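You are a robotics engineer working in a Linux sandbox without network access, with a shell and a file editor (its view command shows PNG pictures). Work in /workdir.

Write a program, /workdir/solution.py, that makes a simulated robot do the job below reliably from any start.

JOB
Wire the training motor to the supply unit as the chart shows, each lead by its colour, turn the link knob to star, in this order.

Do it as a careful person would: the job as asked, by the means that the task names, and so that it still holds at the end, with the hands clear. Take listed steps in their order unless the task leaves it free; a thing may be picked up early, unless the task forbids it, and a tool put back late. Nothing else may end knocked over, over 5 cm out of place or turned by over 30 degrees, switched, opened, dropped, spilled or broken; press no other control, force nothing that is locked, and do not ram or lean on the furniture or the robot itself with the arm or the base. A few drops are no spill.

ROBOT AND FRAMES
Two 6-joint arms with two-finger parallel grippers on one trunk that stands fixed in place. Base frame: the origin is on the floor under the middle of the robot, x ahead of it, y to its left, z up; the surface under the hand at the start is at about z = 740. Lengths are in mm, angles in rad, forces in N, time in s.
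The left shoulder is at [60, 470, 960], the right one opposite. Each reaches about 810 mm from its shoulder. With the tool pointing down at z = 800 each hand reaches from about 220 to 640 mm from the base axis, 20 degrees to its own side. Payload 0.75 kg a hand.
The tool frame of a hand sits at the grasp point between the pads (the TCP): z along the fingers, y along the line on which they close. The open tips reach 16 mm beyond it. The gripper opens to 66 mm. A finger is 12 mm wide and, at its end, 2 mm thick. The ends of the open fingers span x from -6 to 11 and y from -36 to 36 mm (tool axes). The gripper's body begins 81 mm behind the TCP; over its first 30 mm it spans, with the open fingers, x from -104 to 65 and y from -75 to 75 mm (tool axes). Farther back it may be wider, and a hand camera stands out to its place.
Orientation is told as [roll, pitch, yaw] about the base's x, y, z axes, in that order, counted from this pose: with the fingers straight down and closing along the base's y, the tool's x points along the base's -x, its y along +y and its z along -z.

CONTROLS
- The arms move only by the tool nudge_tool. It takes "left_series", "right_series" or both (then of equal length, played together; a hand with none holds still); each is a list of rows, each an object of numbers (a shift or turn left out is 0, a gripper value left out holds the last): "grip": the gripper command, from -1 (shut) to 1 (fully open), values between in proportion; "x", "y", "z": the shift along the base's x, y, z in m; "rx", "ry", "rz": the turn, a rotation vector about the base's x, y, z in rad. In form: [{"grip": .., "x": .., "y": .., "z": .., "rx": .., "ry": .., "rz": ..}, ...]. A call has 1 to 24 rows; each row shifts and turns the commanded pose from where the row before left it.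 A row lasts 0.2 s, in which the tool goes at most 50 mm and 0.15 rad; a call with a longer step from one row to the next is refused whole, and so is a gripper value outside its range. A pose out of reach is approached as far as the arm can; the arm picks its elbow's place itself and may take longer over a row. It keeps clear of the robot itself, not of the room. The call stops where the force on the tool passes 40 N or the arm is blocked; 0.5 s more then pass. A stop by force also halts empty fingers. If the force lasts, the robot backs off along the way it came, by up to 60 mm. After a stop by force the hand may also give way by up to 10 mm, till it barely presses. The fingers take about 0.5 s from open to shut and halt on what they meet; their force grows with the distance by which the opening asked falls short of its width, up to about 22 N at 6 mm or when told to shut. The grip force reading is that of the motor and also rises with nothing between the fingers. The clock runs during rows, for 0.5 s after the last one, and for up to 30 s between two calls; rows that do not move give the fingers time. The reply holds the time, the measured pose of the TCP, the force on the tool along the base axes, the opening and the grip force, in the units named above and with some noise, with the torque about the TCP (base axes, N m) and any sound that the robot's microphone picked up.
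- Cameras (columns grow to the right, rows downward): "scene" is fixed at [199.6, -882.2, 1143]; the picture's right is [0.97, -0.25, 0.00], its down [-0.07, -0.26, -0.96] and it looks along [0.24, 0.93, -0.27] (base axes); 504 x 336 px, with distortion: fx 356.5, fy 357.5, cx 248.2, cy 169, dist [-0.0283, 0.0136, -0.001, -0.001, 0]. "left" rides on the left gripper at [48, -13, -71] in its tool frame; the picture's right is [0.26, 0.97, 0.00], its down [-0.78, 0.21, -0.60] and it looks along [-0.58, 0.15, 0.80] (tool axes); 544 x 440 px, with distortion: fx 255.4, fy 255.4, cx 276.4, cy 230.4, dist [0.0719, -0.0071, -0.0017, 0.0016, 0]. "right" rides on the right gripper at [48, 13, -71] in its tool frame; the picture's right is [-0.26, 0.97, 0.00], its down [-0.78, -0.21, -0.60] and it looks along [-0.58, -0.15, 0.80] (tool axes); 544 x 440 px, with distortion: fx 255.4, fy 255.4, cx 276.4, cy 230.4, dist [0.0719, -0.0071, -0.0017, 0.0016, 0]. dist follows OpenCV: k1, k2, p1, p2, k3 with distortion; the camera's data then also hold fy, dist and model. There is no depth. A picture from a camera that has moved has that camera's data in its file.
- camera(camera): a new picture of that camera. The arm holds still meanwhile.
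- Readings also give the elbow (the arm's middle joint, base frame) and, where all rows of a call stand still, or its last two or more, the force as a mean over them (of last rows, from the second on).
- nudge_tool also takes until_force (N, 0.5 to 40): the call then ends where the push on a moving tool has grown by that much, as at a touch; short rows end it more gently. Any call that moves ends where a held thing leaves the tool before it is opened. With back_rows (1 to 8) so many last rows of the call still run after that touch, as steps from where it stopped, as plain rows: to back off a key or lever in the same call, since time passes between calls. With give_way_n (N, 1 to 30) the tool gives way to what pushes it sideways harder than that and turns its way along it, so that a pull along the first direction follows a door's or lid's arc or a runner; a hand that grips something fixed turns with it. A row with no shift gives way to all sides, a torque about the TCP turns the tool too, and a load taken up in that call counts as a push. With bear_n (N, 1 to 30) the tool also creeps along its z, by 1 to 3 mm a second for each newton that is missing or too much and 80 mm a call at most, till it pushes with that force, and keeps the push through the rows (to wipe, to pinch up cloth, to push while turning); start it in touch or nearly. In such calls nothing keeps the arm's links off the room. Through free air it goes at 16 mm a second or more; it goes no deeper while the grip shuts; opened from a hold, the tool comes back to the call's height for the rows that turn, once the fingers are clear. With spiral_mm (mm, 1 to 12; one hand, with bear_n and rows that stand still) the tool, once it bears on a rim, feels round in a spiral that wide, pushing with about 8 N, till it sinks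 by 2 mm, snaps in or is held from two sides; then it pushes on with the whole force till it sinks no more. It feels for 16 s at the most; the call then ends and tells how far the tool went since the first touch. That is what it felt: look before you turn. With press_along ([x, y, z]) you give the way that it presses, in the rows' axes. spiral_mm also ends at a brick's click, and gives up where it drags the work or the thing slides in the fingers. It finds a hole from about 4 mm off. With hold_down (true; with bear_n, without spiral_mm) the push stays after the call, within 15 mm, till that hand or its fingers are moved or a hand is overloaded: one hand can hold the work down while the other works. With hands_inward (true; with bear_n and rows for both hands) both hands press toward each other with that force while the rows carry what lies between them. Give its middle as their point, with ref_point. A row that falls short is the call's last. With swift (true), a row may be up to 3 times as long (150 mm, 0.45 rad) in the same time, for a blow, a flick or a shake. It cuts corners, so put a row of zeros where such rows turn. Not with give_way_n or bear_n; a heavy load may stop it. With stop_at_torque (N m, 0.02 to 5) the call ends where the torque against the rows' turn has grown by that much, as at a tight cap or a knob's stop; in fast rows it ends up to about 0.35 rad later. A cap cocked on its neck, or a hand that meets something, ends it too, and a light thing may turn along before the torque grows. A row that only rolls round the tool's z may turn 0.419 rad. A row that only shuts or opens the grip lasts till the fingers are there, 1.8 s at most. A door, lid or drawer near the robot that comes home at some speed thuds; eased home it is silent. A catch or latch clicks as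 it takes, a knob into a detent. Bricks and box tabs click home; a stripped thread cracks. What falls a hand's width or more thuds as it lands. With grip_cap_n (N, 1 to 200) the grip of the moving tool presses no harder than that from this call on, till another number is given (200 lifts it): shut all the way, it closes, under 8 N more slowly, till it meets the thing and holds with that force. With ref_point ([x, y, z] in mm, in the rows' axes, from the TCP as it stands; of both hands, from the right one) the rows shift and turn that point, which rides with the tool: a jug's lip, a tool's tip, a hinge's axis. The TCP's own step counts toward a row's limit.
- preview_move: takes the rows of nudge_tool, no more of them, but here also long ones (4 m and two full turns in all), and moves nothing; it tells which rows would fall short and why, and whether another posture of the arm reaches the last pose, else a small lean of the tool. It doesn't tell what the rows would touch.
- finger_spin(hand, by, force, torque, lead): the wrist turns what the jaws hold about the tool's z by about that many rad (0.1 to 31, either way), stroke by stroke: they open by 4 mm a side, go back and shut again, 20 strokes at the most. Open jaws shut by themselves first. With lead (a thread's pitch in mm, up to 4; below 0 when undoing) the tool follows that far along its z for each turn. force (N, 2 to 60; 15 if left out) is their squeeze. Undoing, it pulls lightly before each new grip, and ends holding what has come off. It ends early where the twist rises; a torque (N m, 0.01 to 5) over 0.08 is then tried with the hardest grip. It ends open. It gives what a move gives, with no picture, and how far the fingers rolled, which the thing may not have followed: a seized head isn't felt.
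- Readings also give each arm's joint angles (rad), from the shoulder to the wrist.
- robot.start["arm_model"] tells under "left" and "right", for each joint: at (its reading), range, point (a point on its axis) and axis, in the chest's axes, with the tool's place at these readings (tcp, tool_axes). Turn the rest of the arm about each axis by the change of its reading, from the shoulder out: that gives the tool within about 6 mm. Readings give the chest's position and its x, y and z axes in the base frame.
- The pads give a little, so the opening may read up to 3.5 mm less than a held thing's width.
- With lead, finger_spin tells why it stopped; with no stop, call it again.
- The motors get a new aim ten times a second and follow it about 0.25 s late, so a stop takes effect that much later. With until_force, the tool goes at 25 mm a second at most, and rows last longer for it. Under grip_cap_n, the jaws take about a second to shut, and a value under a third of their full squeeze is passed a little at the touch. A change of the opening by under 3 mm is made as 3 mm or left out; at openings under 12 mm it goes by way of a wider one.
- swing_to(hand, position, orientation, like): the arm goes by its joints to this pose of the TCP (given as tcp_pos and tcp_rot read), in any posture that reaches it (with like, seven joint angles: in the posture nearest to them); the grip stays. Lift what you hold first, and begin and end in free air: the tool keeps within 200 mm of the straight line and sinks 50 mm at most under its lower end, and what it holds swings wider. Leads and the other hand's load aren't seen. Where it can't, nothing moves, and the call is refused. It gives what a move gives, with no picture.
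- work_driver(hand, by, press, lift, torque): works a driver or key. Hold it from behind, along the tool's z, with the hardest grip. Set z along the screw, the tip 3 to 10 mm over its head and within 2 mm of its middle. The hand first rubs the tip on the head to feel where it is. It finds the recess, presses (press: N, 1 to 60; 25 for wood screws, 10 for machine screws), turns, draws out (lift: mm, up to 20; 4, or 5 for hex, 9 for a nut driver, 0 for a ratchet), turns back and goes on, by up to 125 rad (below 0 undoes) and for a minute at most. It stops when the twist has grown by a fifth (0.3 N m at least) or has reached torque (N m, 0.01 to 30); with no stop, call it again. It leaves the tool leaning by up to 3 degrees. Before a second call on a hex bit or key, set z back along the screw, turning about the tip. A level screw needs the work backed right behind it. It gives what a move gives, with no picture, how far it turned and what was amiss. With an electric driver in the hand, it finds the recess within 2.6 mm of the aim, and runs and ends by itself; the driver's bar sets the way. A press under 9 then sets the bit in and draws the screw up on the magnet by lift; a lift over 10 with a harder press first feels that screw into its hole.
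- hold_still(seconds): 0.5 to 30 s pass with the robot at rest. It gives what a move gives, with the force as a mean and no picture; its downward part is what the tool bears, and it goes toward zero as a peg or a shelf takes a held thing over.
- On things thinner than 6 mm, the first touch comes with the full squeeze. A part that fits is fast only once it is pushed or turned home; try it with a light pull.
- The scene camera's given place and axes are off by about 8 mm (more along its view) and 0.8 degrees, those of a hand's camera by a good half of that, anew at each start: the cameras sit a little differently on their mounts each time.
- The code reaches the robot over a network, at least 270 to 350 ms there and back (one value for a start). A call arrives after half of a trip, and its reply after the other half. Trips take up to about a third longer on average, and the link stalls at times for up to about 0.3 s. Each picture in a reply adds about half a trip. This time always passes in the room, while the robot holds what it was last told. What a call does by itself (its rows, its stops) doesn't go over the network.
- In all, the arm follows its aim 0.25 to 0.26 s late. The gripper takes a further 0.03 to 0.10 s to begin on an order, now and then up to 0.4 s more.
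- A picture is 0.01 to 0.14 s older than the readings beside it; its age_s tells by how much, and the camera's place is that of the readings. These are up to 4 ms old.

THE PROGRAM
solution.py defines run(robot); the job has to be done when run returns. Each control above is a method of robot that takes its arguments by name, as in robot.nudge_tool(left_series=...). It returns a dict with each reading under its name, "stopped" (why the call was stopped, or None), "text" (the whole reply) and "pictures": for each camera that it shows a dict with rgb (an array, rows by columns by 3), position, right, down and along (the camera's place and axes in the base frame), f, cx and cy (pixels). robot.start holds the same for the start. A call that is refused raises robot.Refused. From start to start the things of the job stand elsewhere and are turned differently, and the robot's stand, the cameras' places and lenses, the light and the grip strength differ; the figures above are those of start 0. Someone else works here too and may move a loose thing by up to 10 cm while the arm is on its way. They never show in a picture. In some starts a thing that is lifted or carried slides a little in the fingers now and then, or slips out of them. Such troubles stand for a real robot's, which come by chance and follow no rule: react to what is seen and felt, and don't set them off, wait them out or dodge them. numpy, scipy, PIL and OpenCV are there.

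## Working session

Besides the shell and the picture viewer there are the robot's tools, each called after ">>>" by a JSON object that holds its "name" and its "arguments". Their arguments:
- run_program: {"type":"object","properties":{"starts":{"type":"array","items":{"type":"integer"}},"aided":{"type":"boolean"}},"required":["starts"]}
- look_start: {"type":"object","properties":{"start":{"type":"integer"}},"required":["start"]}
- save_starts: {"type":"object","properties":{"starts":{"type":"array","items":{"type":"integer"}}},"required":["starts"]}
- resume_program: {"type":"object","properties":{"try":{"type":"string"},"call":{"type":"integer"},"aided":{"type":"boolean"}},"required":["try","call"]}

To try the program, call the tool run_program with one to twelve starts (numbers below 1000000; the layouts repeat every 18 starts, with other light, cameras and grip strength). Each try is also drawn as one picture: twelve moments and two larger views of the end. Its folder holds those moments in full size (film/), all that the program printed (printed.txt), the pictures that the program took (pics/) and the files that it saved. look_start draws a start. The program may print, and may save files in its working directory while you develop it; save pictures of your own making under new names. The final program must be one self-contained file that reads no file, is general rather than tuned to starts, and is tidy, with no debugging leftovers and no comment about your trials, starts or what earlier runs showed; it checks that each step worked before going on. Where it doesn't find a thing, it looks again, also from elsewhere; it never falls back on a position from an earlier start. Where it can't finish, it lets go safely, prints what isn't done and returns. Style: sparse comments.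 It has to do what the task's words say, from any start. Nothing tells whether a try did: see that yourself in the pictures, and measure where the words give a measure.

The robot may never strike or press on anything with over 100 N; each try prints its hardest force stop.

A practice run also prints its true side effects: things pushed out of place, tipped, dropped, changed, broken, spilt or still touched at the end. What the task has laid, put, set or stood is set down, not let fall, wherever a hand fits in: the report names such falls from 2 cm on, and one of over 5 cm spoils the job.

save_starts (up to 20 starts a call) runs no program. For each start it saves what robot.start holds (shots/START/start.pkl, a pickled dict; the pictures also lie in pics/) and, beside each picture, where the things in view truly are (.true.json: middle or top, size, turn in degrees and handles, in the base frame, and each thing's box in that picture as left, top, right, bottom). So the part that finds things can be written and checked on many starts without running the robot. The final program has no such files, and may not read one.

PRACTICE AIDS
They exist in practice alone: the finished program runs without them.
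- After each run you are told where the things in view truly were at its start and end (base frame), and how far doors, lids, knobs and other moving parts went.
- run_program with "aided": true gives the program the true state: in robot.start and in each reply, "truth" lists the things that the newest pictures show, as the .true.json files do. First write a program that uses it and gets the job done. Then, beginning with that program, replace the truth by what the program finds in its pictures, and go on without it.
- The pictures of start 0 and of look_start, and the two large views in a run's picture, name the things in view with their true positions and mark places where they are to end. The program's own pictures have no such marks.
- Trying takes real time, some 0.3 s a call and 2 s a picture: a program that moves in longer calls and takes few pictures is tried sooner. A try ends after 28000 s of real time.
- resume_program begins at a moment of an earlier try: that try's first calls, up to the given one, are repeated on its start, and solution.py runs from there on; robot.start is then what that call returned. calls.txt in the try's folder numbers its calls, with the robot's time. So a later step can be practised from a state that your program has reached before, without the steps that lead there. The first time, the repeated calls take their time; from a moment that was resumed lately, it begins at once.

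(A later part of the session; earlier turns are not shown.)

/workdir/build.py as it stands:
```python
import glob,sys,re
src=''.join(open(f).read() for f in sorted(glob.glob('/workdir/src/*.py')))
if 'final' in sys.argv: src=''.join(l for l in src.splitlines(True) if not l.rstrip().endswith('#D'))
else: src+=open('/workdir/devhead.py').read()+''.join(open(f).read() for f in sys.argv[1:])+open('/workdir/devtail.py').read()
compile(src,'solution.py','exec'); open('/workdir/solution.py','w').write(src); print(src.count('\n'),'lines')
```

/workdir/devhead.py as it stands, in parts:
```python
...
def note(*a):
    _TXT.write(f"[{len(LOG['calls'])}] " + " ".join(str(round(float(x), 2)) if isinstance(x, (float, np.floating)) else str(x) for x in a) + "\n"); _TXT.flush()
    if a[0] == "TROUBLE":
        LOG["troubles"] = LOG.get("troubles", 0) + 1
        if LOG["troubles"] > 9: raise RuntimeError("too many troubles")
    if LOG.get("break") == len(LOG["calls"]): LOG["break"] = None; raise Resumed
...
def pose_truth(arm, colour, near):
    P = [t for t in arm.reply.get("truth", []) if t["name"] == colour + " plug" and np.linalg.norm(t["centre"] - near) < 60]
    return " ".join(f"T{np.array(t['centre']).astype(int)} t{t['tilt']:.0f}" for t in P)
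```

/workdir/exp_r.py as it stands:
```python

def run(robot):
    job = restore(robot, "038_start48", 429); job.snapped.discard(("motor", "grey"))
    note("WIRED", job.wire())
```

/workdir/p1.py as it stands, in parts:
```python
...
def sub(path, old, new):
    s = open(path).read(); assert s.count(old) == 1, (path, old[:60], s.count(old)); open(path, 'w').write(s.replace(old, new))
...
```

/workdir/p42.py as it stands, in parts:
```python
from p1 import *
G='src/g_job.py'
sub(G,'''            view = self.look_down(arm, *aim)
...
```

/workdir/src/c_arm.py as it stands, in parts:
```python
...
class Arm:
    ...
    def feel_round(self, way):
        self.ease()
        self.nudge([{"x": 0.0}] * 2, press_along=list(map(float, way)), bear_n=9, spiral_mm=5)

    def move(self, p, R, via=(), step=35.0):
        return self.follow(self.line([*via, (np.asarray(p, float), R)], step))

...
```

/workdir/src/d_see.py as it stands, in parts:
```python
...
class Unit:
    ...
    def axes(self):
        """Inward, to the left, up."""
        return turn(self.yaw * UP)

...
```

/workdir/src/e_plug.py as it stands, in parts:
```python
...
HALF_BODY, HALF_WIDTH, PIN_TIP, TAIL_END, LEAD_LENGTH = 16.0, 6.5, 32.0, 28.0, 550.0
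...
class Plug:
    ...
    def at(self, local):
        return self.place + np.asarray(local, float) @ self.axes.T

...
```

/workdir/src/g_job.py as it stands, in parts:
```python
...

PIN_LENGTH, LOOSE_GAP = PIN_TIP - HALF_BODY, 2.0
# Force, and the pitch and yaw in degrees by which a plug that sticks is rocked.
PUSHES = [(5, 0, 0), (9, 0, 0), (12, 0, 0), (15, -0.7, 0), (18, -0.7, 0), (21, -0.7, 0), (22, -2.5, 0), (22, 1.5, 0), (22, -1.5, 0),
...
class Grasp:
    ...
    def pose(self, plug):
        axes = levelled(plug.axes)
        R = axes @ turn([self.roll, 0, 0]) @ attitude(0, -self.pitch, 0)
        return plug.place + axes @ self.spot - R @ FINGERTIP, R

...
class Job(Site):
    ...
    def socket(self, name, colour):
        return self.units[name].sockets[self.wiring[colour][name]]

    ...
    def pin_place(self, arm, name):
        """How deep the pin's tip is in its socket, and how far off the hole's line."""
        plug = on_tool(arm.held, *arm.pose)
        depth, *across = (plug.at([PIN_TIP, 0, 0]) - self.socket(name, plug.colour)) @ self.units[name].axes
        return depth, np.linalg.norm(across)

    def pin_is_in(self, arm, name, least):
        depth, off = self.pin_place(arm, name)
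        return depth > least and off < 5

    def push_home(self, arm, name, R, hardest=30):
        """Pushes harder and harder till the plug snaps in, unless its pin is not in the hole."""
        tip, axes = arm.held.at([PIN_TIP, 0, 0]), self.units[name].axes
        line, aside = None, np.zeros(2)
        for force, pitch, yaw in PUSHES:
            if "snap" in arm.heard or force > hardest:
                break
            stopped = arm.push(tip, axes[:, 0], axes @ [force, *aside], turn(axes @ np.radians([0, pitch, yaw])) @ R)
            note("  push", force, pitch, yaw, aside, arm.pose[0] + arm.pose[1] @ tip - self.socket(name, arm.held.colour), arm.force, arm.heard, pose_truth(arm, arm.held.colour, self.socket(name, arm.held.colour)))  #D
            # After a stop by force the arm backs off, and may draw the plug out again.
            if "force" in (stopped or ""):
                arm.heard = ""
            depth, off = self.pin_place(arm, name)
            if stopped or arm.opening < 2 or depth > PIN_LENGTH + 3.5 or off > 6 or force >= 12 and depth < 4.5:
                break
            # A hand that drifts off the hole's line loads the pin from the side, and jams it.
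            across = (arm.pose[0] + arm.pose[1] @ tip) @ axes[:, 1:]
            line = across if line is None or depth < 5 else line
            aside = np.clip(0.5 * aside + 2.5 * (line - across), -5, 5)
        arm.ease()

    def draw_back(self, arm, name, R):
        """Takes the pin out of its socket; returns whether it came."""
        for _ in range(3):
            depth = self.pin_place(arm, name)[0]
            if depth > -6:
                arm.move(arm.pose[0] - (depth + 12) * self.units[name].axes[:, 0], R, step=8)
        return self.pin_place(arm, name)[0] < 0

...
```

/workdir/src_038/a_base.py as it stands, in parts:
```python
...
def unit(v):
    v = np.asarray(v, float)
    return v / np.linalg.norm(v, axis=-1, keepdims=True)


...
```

```bash
cd /workdir && cat t62.py; cat mkexp.py; cat devtail.py; cat p1.py | head -20; grep -B14 -A8 "MISSED$" runs/038_start169/log.txt | cut -c1-200
```

```text
import glob,re,sys,numpy as np
np.set_printoptions(precision=1,suppress=True,linewidth=200)
first=[];rows=[]
for d in sorted(sum((glob.glob(f'runs/{r}_*') for r in sys.argv[1:]),[])):
    L=open(d+'/log.txt').read().splitlines(); cur=[]
    for i,l in enumerate(L):
        m=re.match(r'\[(\d+)\]   in (\S+) \[(.*?)\]',l)
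        if m: cur.append((float(m[2]),np.array(m[3].split(),float)))
        elif cur and 'push' in l:
            first.append(np.linalg.norm(cur[0][1])); 
            nxt=next(x for x in L[i:] if re.search('MISSED|SEATED|NOSNAP',x))
            if len(cur)>4 or 'MISSED' in nxt: print(d[5:],l[:6],[c[1] for c in cur if c[0]<3.5],nxt[:14])
            rows.append((len(cur)>4,'MISSED' in nxt)); cur=[]
print(np.percentile(first,[50,90,99]),np.sort(first)[-5:]); r=np.array(rows); print(len(r),r.sum(0))
import sys,os
run,call=sys.argv[1:3]; pre=sys.argv[3] if len(sys.argv)>3 else 'pass'
open('exp_r.py','w').write(f'''
def run(robot):
    job = restore(robot, "{run}", {call}); {pre}
    note("WIRED", job.wire())
''')
os.system('python build.py exp_r.py')
_run = run
def run(robot):
    robot = Recorder(robot)
    LOG["truth"] = robot.start.get("truth")
    try: _run(robot)
    except Exception:
        import traceback; note("CRASH", traceback.format_exc()); print("CRASH")
    finally: dump()
import re
def sub(path, old, new):
    s = open(path).read(); assert s.count(old) == 1, (path, old[:60], s.count(old)); open(path, 'w').write(s.replace(old, new))
def between(path, first, nxt, new):
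    s = open(path).read(); assert s.count(first) == 1, first; i = s.index(first); j = s.index(nxt, i + 1) if nxt else len(s)
    open(path, 'w').write(s[:i] + new + s[j:])
[322] view 65 near grey
[322] near [ 305.55 -246.92  749.52] 5.89 [-0.25 -0.97] 0.9 0.83 T[ 300 -256  746] e[6.  1.1 3.5]
[326]   down [ 0.38  0.09 -0.03] [0.6 2.1 2.8]
[327] shut 12.1 [-1.45 -0.   13.  ] 15.36 T[ 298 -256  747] e[8.2 1.1 2.5]
[330] view 66 held grey
[330] hold 12.1 1.0 [ 3.18 -0.21  2.49] 3.08 T[ 488 -156  786] e[10.2 -0.6  4.4]
[330] ring [ 0.   -0.06  0.43] roll 0.0 488.44
[331]   in 12 [-1.41 -1.3  -2.05] T[ 493 -160  792] t88
[332]   in 6 [-1.08 -1.07 -1.16] T[ 498 -160  790] t88
[333]   in 2 [-0.8  -0.18 -0.63] T[ 501 -160  788] t88
[334]   in -1.5 [ 0.19  0.52 -0.9 ] T[ 506 -160  786] t88
[335]   push 5 0 0 [0. 0.] [ 2.25  0.54 -1.17] [-12.9  -5.9   2.2]  T[ 506 -159  786] t88
[336]   push 9 0 0 [0. 0.] [ 2.32  0.69 -1.22] [-17.6  -8.1   0.2]  T[ 506 -159  786] t88
[337]   push 12 0 0 [0. 0.] [ 2.35  0.71 -1.24] [-19.8  -6.6   0.3]  T[ 506 -159  786] t88
[338] MISSED
[339] STOP stopped in row 2 (right hand): it sank and bears again, or is held from two sides; the commanded pose is now the measured one
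[339] felt 13.34 0.9 T[ 517 -160  788] t89 stopped in row 2 (right hand): it sank and bears again, or is held from two sides; the commanded pose is now the measured one
[340]   push 5 0 0 [0. 0.] [14.6   0.09 -1.  ] [-3.4  1.7  4.5]  T[ 518 -159  788] t91
[341]   push 9 0 0 [0. 0.] [16.24  0.59 -0.59] [-12.9  -2.4  -4.4]  T[ 520 -160  788] t91
[342]   push 12 0 0 [-1.24 -1.02] [18.43  0.18 -0.17] [-20.8  -5.5  -1.3] snap T[ 522 -160  788] t91
[345] SEATED motor grey T[ 522 -160  788] t90
[345] TASK blue motor right 15.0 [ 380.84 -208.2   749.07] 
[348] view 67 above blue
```

```bash
cd /workdir && for f in runs/040_*/log.txt; do grep -n -B9 -A3 "MISSED$" $f | grep -E "hold|ring|in -1.5|push 5|push 12|MISSED|felt" | cut -c1-170 | sed "s|^|$(basename $(dirname $f)) |"; done | head -80; grep -h TROUBLE runs/040_*/log.txt
```

```text
040_start1001 115-[171] hold 12.0 0.75 [-0.64  0.54  2.59] -0.62 
040_start1001 116-[171] ring [ 0.   -0.12  0.17] roll 0.0 403.86
040_start1001 120-[175]   in -1.5 [-0.73  0.5  -0.38] 
040_start1001 121-[176]   push 5 0 0 [0. 0.] [ 3.22  1.13 -0.07] [-10.3   2.7   1. ]  
040_start1001 123-[178]   push 12 0 0 [0. 0.] [3.15 1.87 0.11] [-20.5   5.    0.1]  
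040_start1001 124:[179] MISSED
040_start1001 126-[180] felt 14.02 3.56  stopped in row 2 (left hand): it sank and bears again, or is held from two sides; the commanded pose is now the measured one
040_start1001 127-[181]   push 5 0 0 [0. 0.] [15.66  0.66 -4.37] [-8.  -0.4  4.9]  
040_start1002 65-[103] hold 12.1 1.0 [0.34 0.27 0.28] -0.09 
040_start1002 66-[103] ring [-0.    0.05  0.21] roll 0.0 460.12
040_start1002 70-[107]   in -1.5 [ 0.43 -0.29  1.24] 
040_start1002 71-[108]   push 5 0 0 [0. 0.] [2.83 0.42 0.7 ] [-9.2  2.4 -0.5]  
040_start1002 73-[110]   push 12 0 0 [0. 0.] [ 3.49  0.64 -0.01] [-15.1   3.4  -0.5]  
040_start1002 74:[111] MISSED
040_start1002 76-[112] felt 14.15 1.61  stopped in row 2 (left hand): it sank and bears again, or is held from two sides; the commanded pose is now the measured one
040_start1002 77-[113]   push 5 0 0 [0. 0.] [14.78  0.03 -2.63] [-8.1  0.7  4.3]  
040_start1002 132-[188] hold 12.1 0.95 [ 1.31 -0.08  1.9 ] 0.11 
040_start1002 133-[188] ring [-0.    0.08  0.37] roll -0.0 415.18
040_start1002 137-[192]   in -1.5 [-0.08  0.88 -0.21] 
040_start1002 138-[193]   push 5 0 0 [0. 0.] [3.56 1.3  0.36] [-5.8 -0.4  0.3]  
040_start1002 140-[195]   push 12 0 0 [0. 0.] [ 4.24  0.99 -0.02] [-15.1  -0.2   0.1]  
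040_start1002 141:[196] MISSED
040_start1002 143-[197] felt 13.93 2.89  stopped in row 2 (left hand): it sank and bears again, or is held from two sides; the commanded pose is now the measured one
040_start1002 144-[198]   push 5 0 0 [0. 0.] [15.01  0.23 -3.27] [-8.2 -0.2  2.9]  
040_start1003 43-[76] hold 12.0 1.0 [ 0.33 -0.11  1.07] 0.22 
040_start1003 44-[76] ring [ 0.    0.49 -0.19] roll -39.0 536.93
040_start1003 48-[80]   in -1.5 [0.17 0.06 0.67] 
040_start1003 49-[81]   push 5 0 0 [0. 0.] [ 3.06  0.85 -0.38] [-13.9   7.2   1.1]  
040_start1003 51-[83]   push 12 0 0 [0. 0.] [ 3.93  0.11 -0.17] [-18.7   4.7   0.5]  
040_start1003 52:[84] MISSED
040_start1003 54-[85] felt 11.69 6.57  stopped in row 2 (left hand): it sank and bears again, or is held from two sides; the commanded pose is now the measured one
040_start1003 55-[85] MISSED again 11.69 6.57
040_start1003 140-[202] hold 11.9 0.81 [0.14 0.01 3.71] 5.24 
040_start1003 141-[202] ring [-0.    0.49  0.2 ] roll -0.0 424.04
040_start1003 145-[206]   in -1.5 [-0.76 -0.64 -0.49] 
040_start1003 146-[207]   push 5 0 0 [0. 0.] [ 1.8  -0.8  -0.65] [-7.7 -0.5  3.3]  
040_start1003 148-[209]   push 12 0 0 [0. 0.] [ 1.95 -1.06 -0.46] [-18.4  -3.6  -0.8]  
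040_start1003 149:[210] MISSED
040_start1003 151-[211] felt 6.16 3.62  stopped in row 2 (right hand): it sank and bears again, or is held from two sides; the commanded pose is now the measured one
040_start1003 152-[212]   push 5 0 0 [0. 0.] [ 6.13  3.96 -1.75] [-3.5  2.6  0.5]  
040_start1004 43-[76] hold 12.1 1.0 [3.01 0.23 1.12] 1.03 
040_start1004 44-[76] ring [ 0.    0.27 -0.98] roll -39.0 547.2
040_start1004 48-[80]   in -1.5 [-1.09  0.12  0.04] 
040_start1004 49-[81]   push 5 0 0 [0. 0.] [ 1.81  0.22 -0.45] [-11.1   5.7   2.8]  
040_start1004 51-[83]   push 12 0 0 [0. 0.] [ 2.19 -1.23 -0.55] [-15.1   3.5   0.3]  
040_start1004 52:[84] MISSED
040_start1004 54-[85] felt 4.57 25.98  stopped in row 2 (left hand): the force on the tool passed its limit at 40 N (the readings are from after the stop); the commanded pose is now th
040_start1004 55-[85] MISSED again 4.57 25.98
040_start1009 255-[365] hold 12.2 0.83 [-0.1  -0.11  3.  ] 4.49 
040_start1009 256-[365] ring [-0.    0.8   0.35] roll -0.0 456.3
040_start1009 260-[369]   in -1.5 [-1.01  1.25 -0.43] 
040_start1009 261-[370]   push 5 0 0 [0. 0.] [ 2.26 -0.57 -0.16] [-10.3  -0.9   0.1]  
040_start1009 263-[372]   push 12 0 0 [0. 0.] [ 2.41 -0.47 -0.35] [-21.8  -4.6  -0.7]  
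040_start1009 264:[373] MISSED
040_start1009 266-[374] felt 11.77 2.84  stopped in row 2 (right hand): it sank and bears again, or is held from two sides; the commanded pose is now the measured one
040_start1009 267-[375]   push 5 0 0 [0. 0.] [12.16  0.56 -2.84] [-5.8  1.3  6.8]  
040_start1009 293-[415] hold 12.2 1.0 [-0.76 -0.51  0.6 ] 1.15 
040_start1009 294-[415] ring [-0.    0.22  0.44] roll 0.0 433.5
040_start1009 298-[419]   in -1.5 [-0.25  0.52  0.77] 
040_start1009 299-[420]   push 5 0 0 [0. 0.] [2.86 0.77 1.15] [-13.1  -3.3   0.9]  
040_start1009 301-[422]   push 12 0 0 [0. 0.] [3.06 0.86 0.93] [-17.1  -0.8   1.3]  
040_start1009 302:[423] MISSED
040_start1009 303-[424] felt 6.11 3.37  None
040_start1009 304-[425]   push 5 0 0 [0. 0.] [12.79  2.23 -3.91] [-6.   7.7 -9.7]  
[265] TROUBLE the fingers do not get down beside the black plug
[136] TROUBLE the fingers did not close on the black plug
[148] TROUBLE the fingers did not close on the black plug
[220] TROUBLE the grey plug sits badly in the fingers
[89] TROUBLE the green plug cannot go in as it is held
[432] TROUBLE the blue plug sits badly in the fingers
```

```bash
cd /workdir && cp -r src src_040 && cat > p50.py <<'EOF'
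from p1 import *
G='src/g_job.py'
sub(G,'''PIN_LENGTH, LOOSE_GAP = PIN_TIP - HALF_BODY, 2.0
''','''PIN_LENGTH, LOOSE_GAP, RIM_DEPTH = PIN_TIP - HALF_BODY, 2.0, 2.0
PROBES = np.array([(0, 0, 2.4), (0, 0, -2.4), (0, 2.2, 1.3), (0, -2.2, 1.3), (0, 2.2, -1.3), (0, -2.2, -1.3)])
''')
sub(G,'''    def draw_back(self, arm, name, R):''','''    def on_rim(self, arm, name):
        depth, off = self.pin_place(arm, name)
        return "snap" not in arm.heard and depth < 7 and off < 5 and arm.opening > 2

    def probe(self, arm, name, R):
        """Tries places round the one where the pin has met the rim, the likeliest first."""
        tip, way = arm.held.at([PIN_TIP, 0, 0]), self.units[name].axes[:, 0]
        met, sight = arm.pose[0] + arm.pose[1] @ tip, R @ unit(tip - arm.chain.mount[0])
        # The depth of the touch tells how far along the line of sight the tip really is.
        to_hole = self.socket(name, arm.held.colour) + RIM_DEPTH * way - met
        to_hole -= sight * (to_hole @ way) / (sight @ way)
        first, *others = sorted(PROBES @ (R @ arm.held.axes).T, key=lambda step: -step @ to_hole)
        note("to hole", to_hole)  #D
        for step in (first, others[0], -first, others[1]):
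            if self.on_rim(arm, name):
                for gap in (7, 4, 2):
                    arm.move(met + step - gap * way - R @ tip, R)
                note("PROBE", step, arm.pose[0] + arm.pose[1] @ tip - met, pose_truth(arm, arm.held.colour, met))  #D
                self.push_home(arm, name, R)

    def draw_back(self, arm, name, R):''')
sub(G,'''            depth, off = self.pin_place(arm, name)
            if "snap" not in arm.heard and depth < 7 and off < 3.5 and attempt % 2 == 0:
                note("MISSED")  #D
                arm.feel_round(way)
''','''            if self.on_rim(arm, name) and attempt != 2:
                note("MISSED")  #D
                self.probe(arm, name, R)
            elif self.on_rim(arm, name):
                arm.feel_round(way)
''')
EOF
python p50.py && python mkexp.py 040_start1004 84 "job.connect(*job.next_task()); return" && sed -n 40,60p runs/040_start1004/log.txt | cut -c1-160; sed -n 78,90p runs/040_start1004/calls.txt | cut -c1-160
```

```text
2100 lines
[72]   down [ 0.94 -0.04 -1.29] [-8.8 12.1  2.7]
[73] shut 12.1 [-1.63  0.   13.3 ] 15.47 
[76] view 30 held green
[76] hold 12.1 1.0 [3.01 0.23 1.12] 1.03 
[76] ring [ 0.    0.27 -0.98] roll -39.0 547.2
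[77]   in 12 [-2.47  1.17 -8.49] 
[78]   in 6 [-0.99 -1.04  4.23] 
[79]   in 2 [-0.72 -0.1   0.27] 
[80]   in -1.5 [-1.09  0.12  0.04] 
[81]   push 5 0 0 [0. 0.] [ 1.81  0.22 -0.45] [-11.1   5.7   2.8]  
[82]   push 9 0 0 [0. 0.] [ 1.95 -0.61 -0.43] [-11.1   2.4   1.6]  
[83]   push 12 0 0 [0. 0.] [ 2.19 -1.23 -0.55] [-15.1   3.5   0.3]  
[84] MISSED
[85] STOP stopped in row 2 (left hand): the force on the tool passed its limit at 40 N (the readings are from after the stop); the commanded pose is now the mea
[85] felt 4.57 25.98  stopped in row 2 (left hand): the force on the tool passed its limit at 40 N (the readings are from after the stop); the commanded pose is
[85] MISSED again 4.57 25.98
[89] view 31 held green
[89] hold 12.1 1.0 [-4.39  0.31 10.4 ] 12.9 
[89] TROUBLE the green plug cannot go in as it is held
[91] put down [366.74  -0.39 750.05] 12.1
[93] TASK green supply left 15.0 [366.74  -0.39 750.05] 
78 174.6 s nudge_tool
79 176.1 s nudge_tool
80 177.5 s nudge_tool
81 179.0 s nudge_tool
82 180.4 s nudge_tool
83 181.8 s nudge_tool
84 183.3 s nudge_tool
85 198.5 s nudge_tool
86 200.4 s nudge_tool
87 201.8 s nudge_tool
88 203.3 s nudge_tool
89 203.6 s camera
90 207.3 s nudge_tool
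```

>>> {"name": "resume_program", "arguments": {"try": "040_start1004", "call": 84, "aided": true}}

```text
start 1004: the program ran to its end; ended at 248 s after 44 calls; force stops 0; side effects: none; picture: runs/041_start1004/film.png
truly, at the start (base frame, mm): brown lead middle [488.0, -33.0, 743.0]; brown plug middle [499.0, 227.0, 746.0], turned 159.0 degrees; brown plug middle [513.0, -291.0, 746.0], turned 46.0 degrees; black lead middle [477.0, -109.0, 744.0]; black plug middle [490.0, 152.0, 746.0], turned -88.0 degrees; black plug middle [489.0, -369.0, 746.0], turned -178.0 degrees; grey lead middle [332.0, -186.0, 743.0]; grey plug middle [306.0, 74.0, 746.0], turned 9.0 degrees; grey plug middle [352.0, -445.0, 746.0], turned -170.0 degrees; blue lead middle [354.0, -129.0, 743.0]; blue plug middle [407.0, 127.0, 746.0], turned 84.0 degrees; blue plug middle [272.0, -376.0, 747.0], turned -118.0 degrees; green lead middle [320.0, -220.0, 744.0]; green plug middle [355.0, 37.0, 746.0], turned 30.0 degrees; green plug middle [281.0, -477.0, 746.0], turned 179.0 degrees; link knob middle [582.0, -220.0, 830.0], turned to -45.0 degrees (shut -45.0, open 45.0)
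truly, at the end (base frame, mm): brown lead middle [488.0, -33.0, 743.0]; brown plug middle [499.0, 227.0, 746.0], turned 159.0 degrees; brown plug middle [513.0, -291.0, 746.0], turned 46.0 degrees; black lead middle [477.0, -109.0, 744.0]; black plug middle [490.0, 152.0, 746.0], turned -88.0 degrees; black plug middle [489.0, -369.0, 746.0], turned -178.0 degrees; grey lead middle [332.0, -186.0, 743.0]; grey plug middle [352.0, -446.0, 746.0], turned 159.0 degrees; blue lead middle [355.0, -129.0, 743.0]; blue plug middle [407.0, 127.0, 746.0], turned 34.0 degrees; blue plug middle [274.0, -376.0, 747.0], turned -119.0 degrees; green lead middle [357.0, -221.0, 756.0]; green plug middle [522.0, -50.0, 788.0], turned -88.0 degrees; green plug middle [282.0, -466.0, 746.0], turned 164.0 degrees; link knob middle [582.0, -220.0, 830.0], turned to -45.0 degrees (shut -45.0, open 45.0); wiring chart middle [762.0, 125.0, 873.0], turned -75.0 degrees
truly, parts that move: link knob turns from -45 (shut) to 45 (open) degrees: -45 at the start, -45 to -45 on the way, -45 at the end
```

```bash
cd /workdir && tail -32 runs/041_start1004/log.txt | cut -c1-190
```

```text
[84] to hole [0.   0.02 0.93]
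[87] PROBE [-0.01 -0.89  2.39] [-2.43 -0.87  3.47] T[504 -50 791] t93
[88]   push 5 0 0 [0. 0.] [ 1.96 -0.32  4.21] [-15.4  11.2   3.9]  T[506 -49 793] t93
[89]   push 9 0 0 [0. 0.] [ 2.09 -0.48  4.12] [-14.2   4.9   2.2]  T[506 -49 793] t94
[90]   push 12 0 0 [0. 0.] [ 2.24 -0.91  4.16] [-21.    8.4   1.7]  T[506 -49 793] t93
[94] PROBE [0.02 1.51 1.87] [-1.62  0.38  5.15] T[505 -49 793] t94
[95]   push 5 0 0 [0. 0.] [1.71 0.98 3.84] [-14.5   8.9   2. ]  T[506 -48 793] t94
[96]   push 9 0 0 [0. 0.] [2.07 0.62 3.82] [-15.6   6.2   3.7]  T[506 -48 793] t93
[97]   push 12 0 0 [0. 0.] [1.99 0.4  3.84] [-23.3  10.1   0.5]  T[506 -48 793] t94
[101] PROBE [ 0.01  0.89 -2.39] [-1.81  0.79 -1.57] T[505 -49 786] t94
[102]   push 5 0 0 [0. 0.] [ 1.78  0.83 -2.05] [-15.    8.4   2.7]  T[506 -48 787] t94
[103]   push 9 0 0 [0. 0.] [ 1.96  0.17 -1.85] [-16.6   5.8   2.7]  T[506 -49 787] t93
[104]   push 12 0 0 [0. 0.] [ 2.33 -0.85 -1.39] [-16.9   3.8   0.7]  T[507 -49 787] t93
[108] PROBE [-0.03 -2.53  0.37] [-2.32 -2.74  1.06] T[504 -52 789] t94
[109]   push 5 0 0 [0. 0.] [ 2.17 -0.68 -1.19] [-13.5   6.7   1.2]  T[507 -50 788] t93
[110]   push 9 0 0 [0. 0.] [ 2.57 -1.21 -1.18] [-9.1 -0.1 -1.1]  T[507 -50 788] t94
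[111]   push 12 0 0 [0. 0.] [ 2.99 -1.82 -1.27] [-19.9   8.    0.1]  T[507 -50 787] t94
[112] MISSED again 2.0 2.1
[115] view 3 held green
[115] hold 12.1 1.0 [-0.49 -0.32  2.03] 1.91 T[487 -54 791] e[ 4.2 -5.3  1. ]
[115] ring [-0.   -0.   -0.85] roll -39.0 542.52
[116]   in 12 [-0.1  -2.    3.03] T[495 -49 796] t92
[117]   in 6 [-0.8  -0.16  1.67] T[499 -48 791] t92
[118]   in 2 [0.02 0.08 0.87] T[503 -49 789] t92
[119]   in -1.5 [-0.48 -0.18 -0.38] T[506 -51 786] t92
[120]   push 5 0 0 [0. 0.] [ 4.02 -1.17 -0.33] [-12.9   6.4   2. ]  T[509 -51 787] t92
[121]   push 9 0 0 [0. 0.] [ 6.19 -1.23 -0.37] [-15.8   7.3   0.4]  T[511 -51 787] t92
[122]   push 12 0 0 [0.08 0.12] [10.66 -0.24  1.2 ] [-13.3   2.1  -1.3]  T[515 -50 788] t90
[123]   push 15 -0.7 0 [-2.49 -3.77] [12.95 -0.18  0.86] [-22.1   9.5   5.4]  T[517 -50 788] t91
[124]   push 18 -0.7 0 [-4.01 -4.86] [13.66 -0.89  0.66] [-26.6  12.    8.5]  T[518 -50 788] t91
[125]   push 21 -0.7 0 [-3.03 -4.91] [17.59 -1.13  0.84] [-22.1   5.4   4.6] snap T[522 -50 787] t92
[128] SEATED supply green T[522 -50 788] t91
```

```bash
cd /workdir && cat > p51.py <<'EOF'
from p1 import *
G='src/g_job.py'
sub(G,'''        line, aside = None, np.zeros(2)
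''','''        line, aside, depth = None, np.zeros(2), 0.0
''')
sub(G,'''            depth, off = self.pin_place(arm, name)
            if stopped or arm.opening < 2 or depth > PIN_LENGTH + 3.5 or off > 6 or force >= 12 and depth < 4.5:
                break
''','''            before, (depth, off) = depth, self.pin_place(arm, name)
            barred = depth < 4.5 and force >= (12 if depth < before + 0.3 else 18)
            if stopped or barred or arm.opening < 2 or depth > PIN_LENGTH + 3.5 or off > 6:
                break
''')
sub(G,"for gap in (7, 4, 2):","for gap in (9, 6, 4, 2):")
EOF
python p51.py && python mkexp.py 040_start1003 83 "job.connect(*job.next_task()); return"
```

```text
2101 lines
```

>>> {"name": "resume_program", "arguments": {"try": "040_start1003", "call": 83, "aided": true}}

```text
start 1003: the program ran to its end; ended at 199 s after 9 calls; force stops 0; side effects: none; picture: runs/042_start1003/film.png
truly, at the start (base frame, mm): brown lead middle [498.0, 3.0, 743.0]; brown plug middle [517.0, 264.0, 746.0], turned 119.0 degrees; brown plug middle [479.0, -258.0, 746.0], turned 129.0 degrees; black lead middle [459.0, -167.0, 743.0]; black plug middle [458.0, 93.0, 746.0], turned -34.0 degrees; black plug middle [464.0, -428.0, 746.0], turned -46.0 degrees; grey lead middle [368.0, -1.0, 743.0]; grey plug middle [419.0, 256.0, 746.0], turned 39.0 degrees; grey plug middle [317.0, -257.0, 746.0], turned 35.0 degrees; blue lead middle [424.0, -74.0, 743.0]; blue plug middle [440.0, 188.0, 746.0], turned 81.0 degrees; blue plug middle [408.0, -335.0, 746.0], turned 59.0 degrees; green lead middle [469.0, -80.0, 743.0]; green plug middle [500.0, 178.0, 746.0], turned 167.0 degrees; green plug middle [442.0, -340.0, 746.0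], turned 25.0 degrees; link knob middle [582.0, -220.0, 830.0], turned to -45.0 degrees (shut -45.0, open 45.0)
truly, at the end (base frame, mm): brown lead middle [499.0, 3.0, 743.0]; brown plug middle [517.0, 264.0, 746.0], turned 153.0 degrees; brown plug middle [479.0, -258.0, 746.0], turned 166.0 degrees; black lead middle [459.0, -167.0, 743.0]; black plug middle [458.0, 93.0, 746.0], turned -15.0 degrees; black plug middle [464.0, -428.0, 746.0], turned -34.0 degrees; grey lead middle [368.0, -1.0, 743.0]; grey plug middle [419.0, 256.0, 746.0], turned 42.0 degrees; grey plug middle [317.0, -257.0, 746.0], turned 63.0 degrees; blue lead middle [424.0, -74.0, 743.0]; blue plug middle [440.0, 188.0, 746.0], turned 84.0 degrees; blue plug middle [408.0, -335.0, 746.0], turned 92.0 degrees; green lead middle [392.0, -170.0, 754.0]; green plug middle [522.0, -50.0, 788.0], turned -91.0 degrees; green plug middle [445.0, -393.0, 746.0], turned -161.0 degrees; link knob middle [582.0, -220.0, 830.0], turned to -45.0 degrees (shut -45.0, open 45.0)
truly, parts that move: link knob turns from -45 (shut) to 45 (open) degrees: -45 at the start, -45 to -45 on the way, -45 at the end
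```

```bash
cd /workdir && tail -32 runs/042_start1003/log.txt | cut -c1-150; python mkexp.py 040_start1002 110 "job.connect(*job.next_task()); return"
```

```text
[62] TASK green supply left 15.0 [503.79 168.97 746.97] 
[64] view 0 above green
[64] grasp left 0.0 3.38 (True, array([-4. ,  0. , -1.2]), array([ 15., -14.]), 26)
[67] view 1 near green
[67] near [501.97 171.57 745.51] 4.6 [0.84 0.18] 1.0 1.0 
[72]   down [-0.03  0.51  1.49] [-9.1  6.6  6.7]
[73] shut 12.0 [-1.62  0.   17.13] 15.03 
[76] view 2 held green
[76] hold 12.0 1.0 [ 0.33 -0.11  1.07] 0.22 
[76] ring [ 0.    0.49 -0.19] roll -39.0 536.93
[77]   in 12 [-2.7   1.55 -8.47] 
[78]   in 6 [ 0.18 -1.73  3.81] 
[79]   in 2 [-0.38 -0.8   2.39] 
[80]   in -1.5 [0.17 0.06 0.67] 
[81]   push 5 0 0 [0. 0.] [ 3.06  0.85 -0.38] [-13.9   7.2   1.1]  
[82]   push 9 0 0 [0. 0.] [ 3.39  0.64 -0.22] [-15.9   6.2   1.3]  
[83]   push 12 0 0 [0. 0.] [ 3.93  0.11 -0.17] [-18.7   4.7   0.5]  
[84]   push 15 -0.7 0 [0. 0.] [7.54 1.13 0.94] [-10.8  -2.6   0.1]  T[511 -49 790] t86
[85]   push 18 -0.7 0 [-2.59 -2.78] [9.8  0.78 0.95] [-20.6   5.1   2.5]  T[513 -49 789] t86
[86]   push 21 -0.7 0 [-3.01 -4.19] [10.58  0.64  0.64] [-21.3   3.6   5.8]  T[514 -49 789] t86
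[87]   push 22 -2.5 0 [-2.89 -4.13] [12.13  0.24  0.4 ] [-16.8  -1.3   4.9]  T[515 -49 789] t88
[88]   push 22 1.5 0 [-1.84 -3.49] [12.34 -0.13 -0.79] [-24.6   8.7   2.5]  T[515 -49 789] t87
[89]   push 22 -1.5 0 [-0.4 -0.2] [19.27 -0.02 -0.13] [-4.1 -9.6 -2.2] snap T[522 -49 788] t89
[92] SEATED supply green T[522 -50 788] t90
2101 lines
```

>>> {"name": "resume_program", "arguments": {"try": "040_start1002", "call": 110, "aided": true}}

```text
start 1002: the program ran to its end; ended at 238 s after 15 calls; force stops 0; side effects: none; picture: runs/043_start1002/film.png
truly, at the start (base frame, mm): brown lead middle [349.0, -14.0, 743.0]; brown plug middle [364.0, 247.0, 746.0], turned 126.0 degrees; brown plug middle [334.0, -276.0, 746.0], turned 126.0 degrees; black lead middle [489.0, 134.0, 743.0]; black plug middle [507.0, 395.0, 746.0], turned 43.0 degrees; black plug middle [471.0, -128.0, 746.0], turned 52.0 degrees; grey lead middle [291.0, 83.0, 743.0]; grey plug middle [292.0, 345.0, 746.0], turned 50.0 degrees; grey plug middle [291.0, -179.0, 746.0], turned 46.0 degrees; blue lead middle [434.0, 62.0, 743.0]; blue plug middle [488.0, 318.0, 746.0], turned 75.0 degrees; blue plug middle [381.0, -194.0, 746.0], turned 50.0 degrees; green lead middle [337.0, 62.0, 743.0]; green plug middle [351.0, 323.0, 746.0], turned 130.0 degrees; green plug middle [324.0, -200.0, 746.0], turned 109.0 degrees; link knob middle [582.0, -20.0, 830.0], turned to -45.0 degrees (shut -45.0, open 45.0)
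truly, at the end (base frame, mm): brown lead middle [349.0, -14.0, 743.0]; brown plug middle [364.0, 247.0, 746.0], turned 97.0 degrees; brown plug middle [334.0, -276.0, 746.0], turned 104.0 degrees; black lead middle [489.0, 134.0, 743.0]; black plug middle [507.0, 395.0, 746.0], turned 43.0 degrees; black plug middle [471.0, -128.0, 746.0], turned 55.0 degrees; grey lead middle [291.0, 83.0, 743.0]; grey plug middle [292.0, 345.0, 746.0], turned 50.0 degrees; grey plug middle [291.0, -179.0, 746.0], turned 46.0 degrees; blue lead middle [401.0, 29.0, 752.0]; blue plug middle [522.0, 190.0, 788.0], turned -142.0 degrees; blue plug middle [376.0, -220.0, 746.0], turned 158.0 degrees; green lead middle [358.0, 6.0, 752.0]; green plug middle [522.0, 150.0, 788.0], turned 28.0 degrees; green plug middle [324.0, -240.0, 746.0], turned 160.0 degrees; link knob middle [582.0, -20.0, 830.0], turned to -45.0 degrees (shut -45.0, open 45.0)
truly, parts that move: link knob turns from -45 (shut) to 45 (open) degrees: -45 at the start, -45 to -45 on the way, -45 at the end
```

```bash
cd /workdir && tail -32 runs/043_start1002/log.txt | cut -c1-150; python mkexp.py 040_start1001 178 "job.connect(*job.next_task()); return"
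```

```text
[89] TASK blue supply left 15.0 [482.19 312.83 748.93] 
[92] view 0 above blue
[92] grasp left 0.0 1.84 (True, array([-4. ,  0. , -2.8]), array([15., -8.]), 22)
[95] view 1 near blue
[95] near [482.13 314.22 746.93] 6.11 [ 0.21 -0.08] 1.0 1.0 
[99]   down [ 0.13  0.4  -0.33] [ 2.  -1.8  2.5]
[100] shut 12.1 [-2.17 -0.   13.47] 15.1 
[103] view 2 held blue
[103] hold 12.1 1.0 [0.34 0.27 0.28] -0.09 
[103] ring [-0.    0.05  0.21] roll 0.0 460.12
[104]   in 12 [ 0.44 -1.31 -0.91] 
[105]   in 6 [ 0.93 -1.87  3.07] 
[106]   in 2 [-1.29  0.01 -0.63] 
[107]   in -1.5 [ 0.43 -0.29  1.24] 
[108]   push 5 0 0 [0. 0.] [2.83 0.42 0.7 ] [-9.2  2.4 -0.5]  
[109]   push 9 0 0 [0. 0.] [3.32 0.56 0.17] [-16.    4.7   0.7]  
[110]   push 12 0 0 [0. 0.] [ 3.49  0.64 -0.01] [-15.1   3.4  -0.5]  
[111] MISSED
[111] to hole [ 0.   -0.46 -0.7 ]
[115] PROBE [ 0.01 -2.2  -1.3 ] [-0.92 -1.67 -0.7 ] T[506 189 788] t90
[116]   push 5 0 0 [0. 0.] [ 4.69  0.81 -0.55] [-8.9  5.2 -0.9]  T[509 190 788] t90
[117]   push 9 0 0 [0. 0.] [ 5.82  0.85 -0.48] [-11.4   1.7  -3.8]  T[509 190 788] t90
[118]   push 12 0 0 [-0.08 -0.18] [ 7.48  0.86 -0.2 ] [-16.9   4.5  -3.7]  T[511 191 788] t89
[119]   push 15 -0.7 0 [-0.13 -0.97] [11.74  1.1   1.28] [-11.9  -0.1  -2.2]  T[515 191 789] t88
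[120]   push 18 -0.7 0 [-0.73 -5.  ] [12.03  1.12  1.08] [-21.5   4.4   3.3]  T[515 191 789] t88
[121]   push 21 -0.7 0 [-1.07 -5.  ] [13.55  1.07  0.78] [-24.8   4.1   3.3]  T[517 191 789] t88
[122]   push 22 -2.5 0 [-1.09 -5.  ] [18.68  0.84  0.92] [-17.   -1.4   0.4] snap T[522 190 788] t90
[125] SEATED supply blue T[522 190 788] t90
2101 lines
```

>>> {"name": "resume_program", "arguments": {"try": "040_start1001", "call": 178, "aided": true}}

```text
start 1001: the program ran to its end; ended at 351 s after 23 calls; force stops 0; side effects: none; picture: runs/044_start1001/film.png
truly, at the start (base frame, mm): brown lead middle [384.0, 174.0, 743.0]; brown plug middle [395.0, 436.0, 746.0], turned -97.0 degrees; brown plug middle [372.0, -87.0, 746.0], turned -135.0 degrees; black lead middle [489.0, 114.0, 743.0]; black plug middle [504.0, 375.0, 746.0], turned 43.0 degrees; black plug middle [474.0, -148.0, 746.0], turned 52.0 degrees; grey lead middle [282.0, 12.0, 743.0]; grey plug middle [282.0, 274.0, 746.0], turned 52.0 degrees; grey plug middle [282.0, -250.0, 746.0], turned 53.0 degrees; blue lead middle [360.0, 81.0, 744.0]; blue plug middle [415.0, 336.0, 746.0], turned 65.0 degrees; blue plug middle [293.0, -171.0, 746.0], turned 154.0 degrees; green lead middle [349.0, 103.0, 743.0]; green plug middle [344.0, 363.0, 746.0], turned 101.0 degrees; green plug middle [367.0, -159.0, 746.0], turned 123.0 degrees; link knob middle [582.0, -20.0, 830.0], turned to -45.0 degrees (shut -45.0, open 45.0)
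truly, at the end (base frame, mm): brown lead middle [385.0, 175.0, 743.0]; brown plug middle [395.0, 436.0, 746.0], turned 106.0 degrees; brown plug middle [372.0, -87.0, 746.0], turned 78.0 degrees; black lead middle [449.0, 97.0, 751.0]; black plug middle [522.0, 270.0, 788.0], turned -101.0 degrees; black plug middle [473.0, -149.0, 746.0], turned 166.0 degrees; grey lead middle [358.0, 62.0, 757.0]; grey plug middle [522.0, 230.0, 788.0], turned -102.0 degrees; grey plug middle [279.0, -183.0, 746.0], turned -85.0 degrees; blue lead middle [350.0, 42.0, 752.0]; blue plug middle [522.0, 190.0, 788.0], turned -82.0 degrees; blue plug middle [294.0, -203.0, 746.0], turned 170.0 degrees; green lead middle [362.0, 45.0, 752.0]; green plug middle [522.0, 150.0, 788.0], turned -40.0 degrees; green plug middle [369.0, -187.0, 746.0], turned 176.0 degrees; wiring chart middle [771.0, 310.0, 873.0], turned -83.0 degrees
truly, parts that move: link knob turns from -45 (shut) to 45 (open) degrees: -45 at the start, -45 to -45 on the way, -45 at the end
```

```bash
cd /workdir && tail -32 runs/044_start1001/log.txt | cut -c1-150
```

```text
[157] TASK black supply left 15.0 [378.32 348.34 749.3 ] 
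[160] view 0 above black
[160] grasp left 0.0 1.23 (True, array([-4. ,  0. , -2.8]), array([15.,  0.]), 26)
[163] view 1 near black
[163] near [379.67 350.25 746.36] 5.83 [1.39 7.73] 0.8 0.92 
[167]   down [ 0.93  0.65 -0.05] [-5.3  2.4  2.5]
[168] shut 12.0 [-1.67  0.   14.14] 14.95 
[171] view 2 held black
[171] hold 12.0 0.75 [-0.64  0.54  2.59] -0.62 
[171] ring [ 0.   -0.12  0.17] roll 0.0 403.86
[172]   in 12 [-1.33 -1.67 -1.42] 
[173]   in 6 [-1.45  0.48 -1.19] 
[174]   in 2 [0.04 0.96 0.06] 
[175]   in -1.5 [-0.73  0.5  -0.38] 
[176]   push 5 0 0 [0. 0.] [ 3.22  1.13 -0.07] [-10.3   2.7   1. ]  
[177]   push 9 0 0 [0. 0.] [3.47 1.51 0.01] [-19.7   5.1   2.3]  
[178]   push 12 0 0 [0. 0.] [3.15 1.87 0.11] [-20.5   5.    0.1]  
[179] MISSED
[179] to hole [ 0.01 -0.71 -0.64]
[183] PROBE [ 0.04 -2.2  -1.3 ] [-2.69 -2.79 -2.18] T[503 268 789] t90
[184]   push 5 0 0 [0. 0.] [ 3.17 -0.83 -0.55] [-8.9  1.6  3.3]  T[506 268 791] t91
[185]   push 9 0 0 [0. 0.] [ 3.17 -0.52 -0.46] [-15.6   3.2   0. ]  T[506 268 791] t90
[186]   push 12 0 0 [0. 0.] [ 3.34 -0.31 -0.53] [-18.6   4.7   1.9]  T[506 268 791] t90
[191] PROBE [-0.  -0.  -2.4] [-2.22  0.42 -2.85] T[504 271 788] t91
[192]   push 5 0 0 [0. 0.] [ 3.29  2.58 -2.2 ] [-9.7  1.4  1.4]  T[506 272 789] t91
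[193]   push 9 0 0 [0. 0.] [ 4.2   1.3  -2.15] [-13.5   2.3  -2. ]  T[507 270 789] t91
[194]   push 12 0 0 [0. 0.] [ 4.67  1.51 -2.31] [-17.4   3.9  -1. ]  T[507 270 789] t91
[195]   push 15 -0.7 0 [0. 0.] [ 8.23  1.69 -1.74] [-13.6   0.7  -2.7]  T[511 270 788] t89
[196]   push 18 -0.7 0 [-0.27 -1.42] [12.52  1.9  -0.57] [-21.3   2.9  -2.6]  T[515 270 789] t87
[197]   push 21 -0.7 0 [-0.73 -5.  ] [14.24  2.2  -0.75] [-26.9   6.    3.4]  T[517 270 789] t88
[198]   push 22 -2.5 0 [-1.62 -5.  ] [19.53  2.04 -0.46] [-15.7  -0.1   0.9] snap T[522 270 788] t89
[201] SEATED supply black T[522 270 788] t90
```

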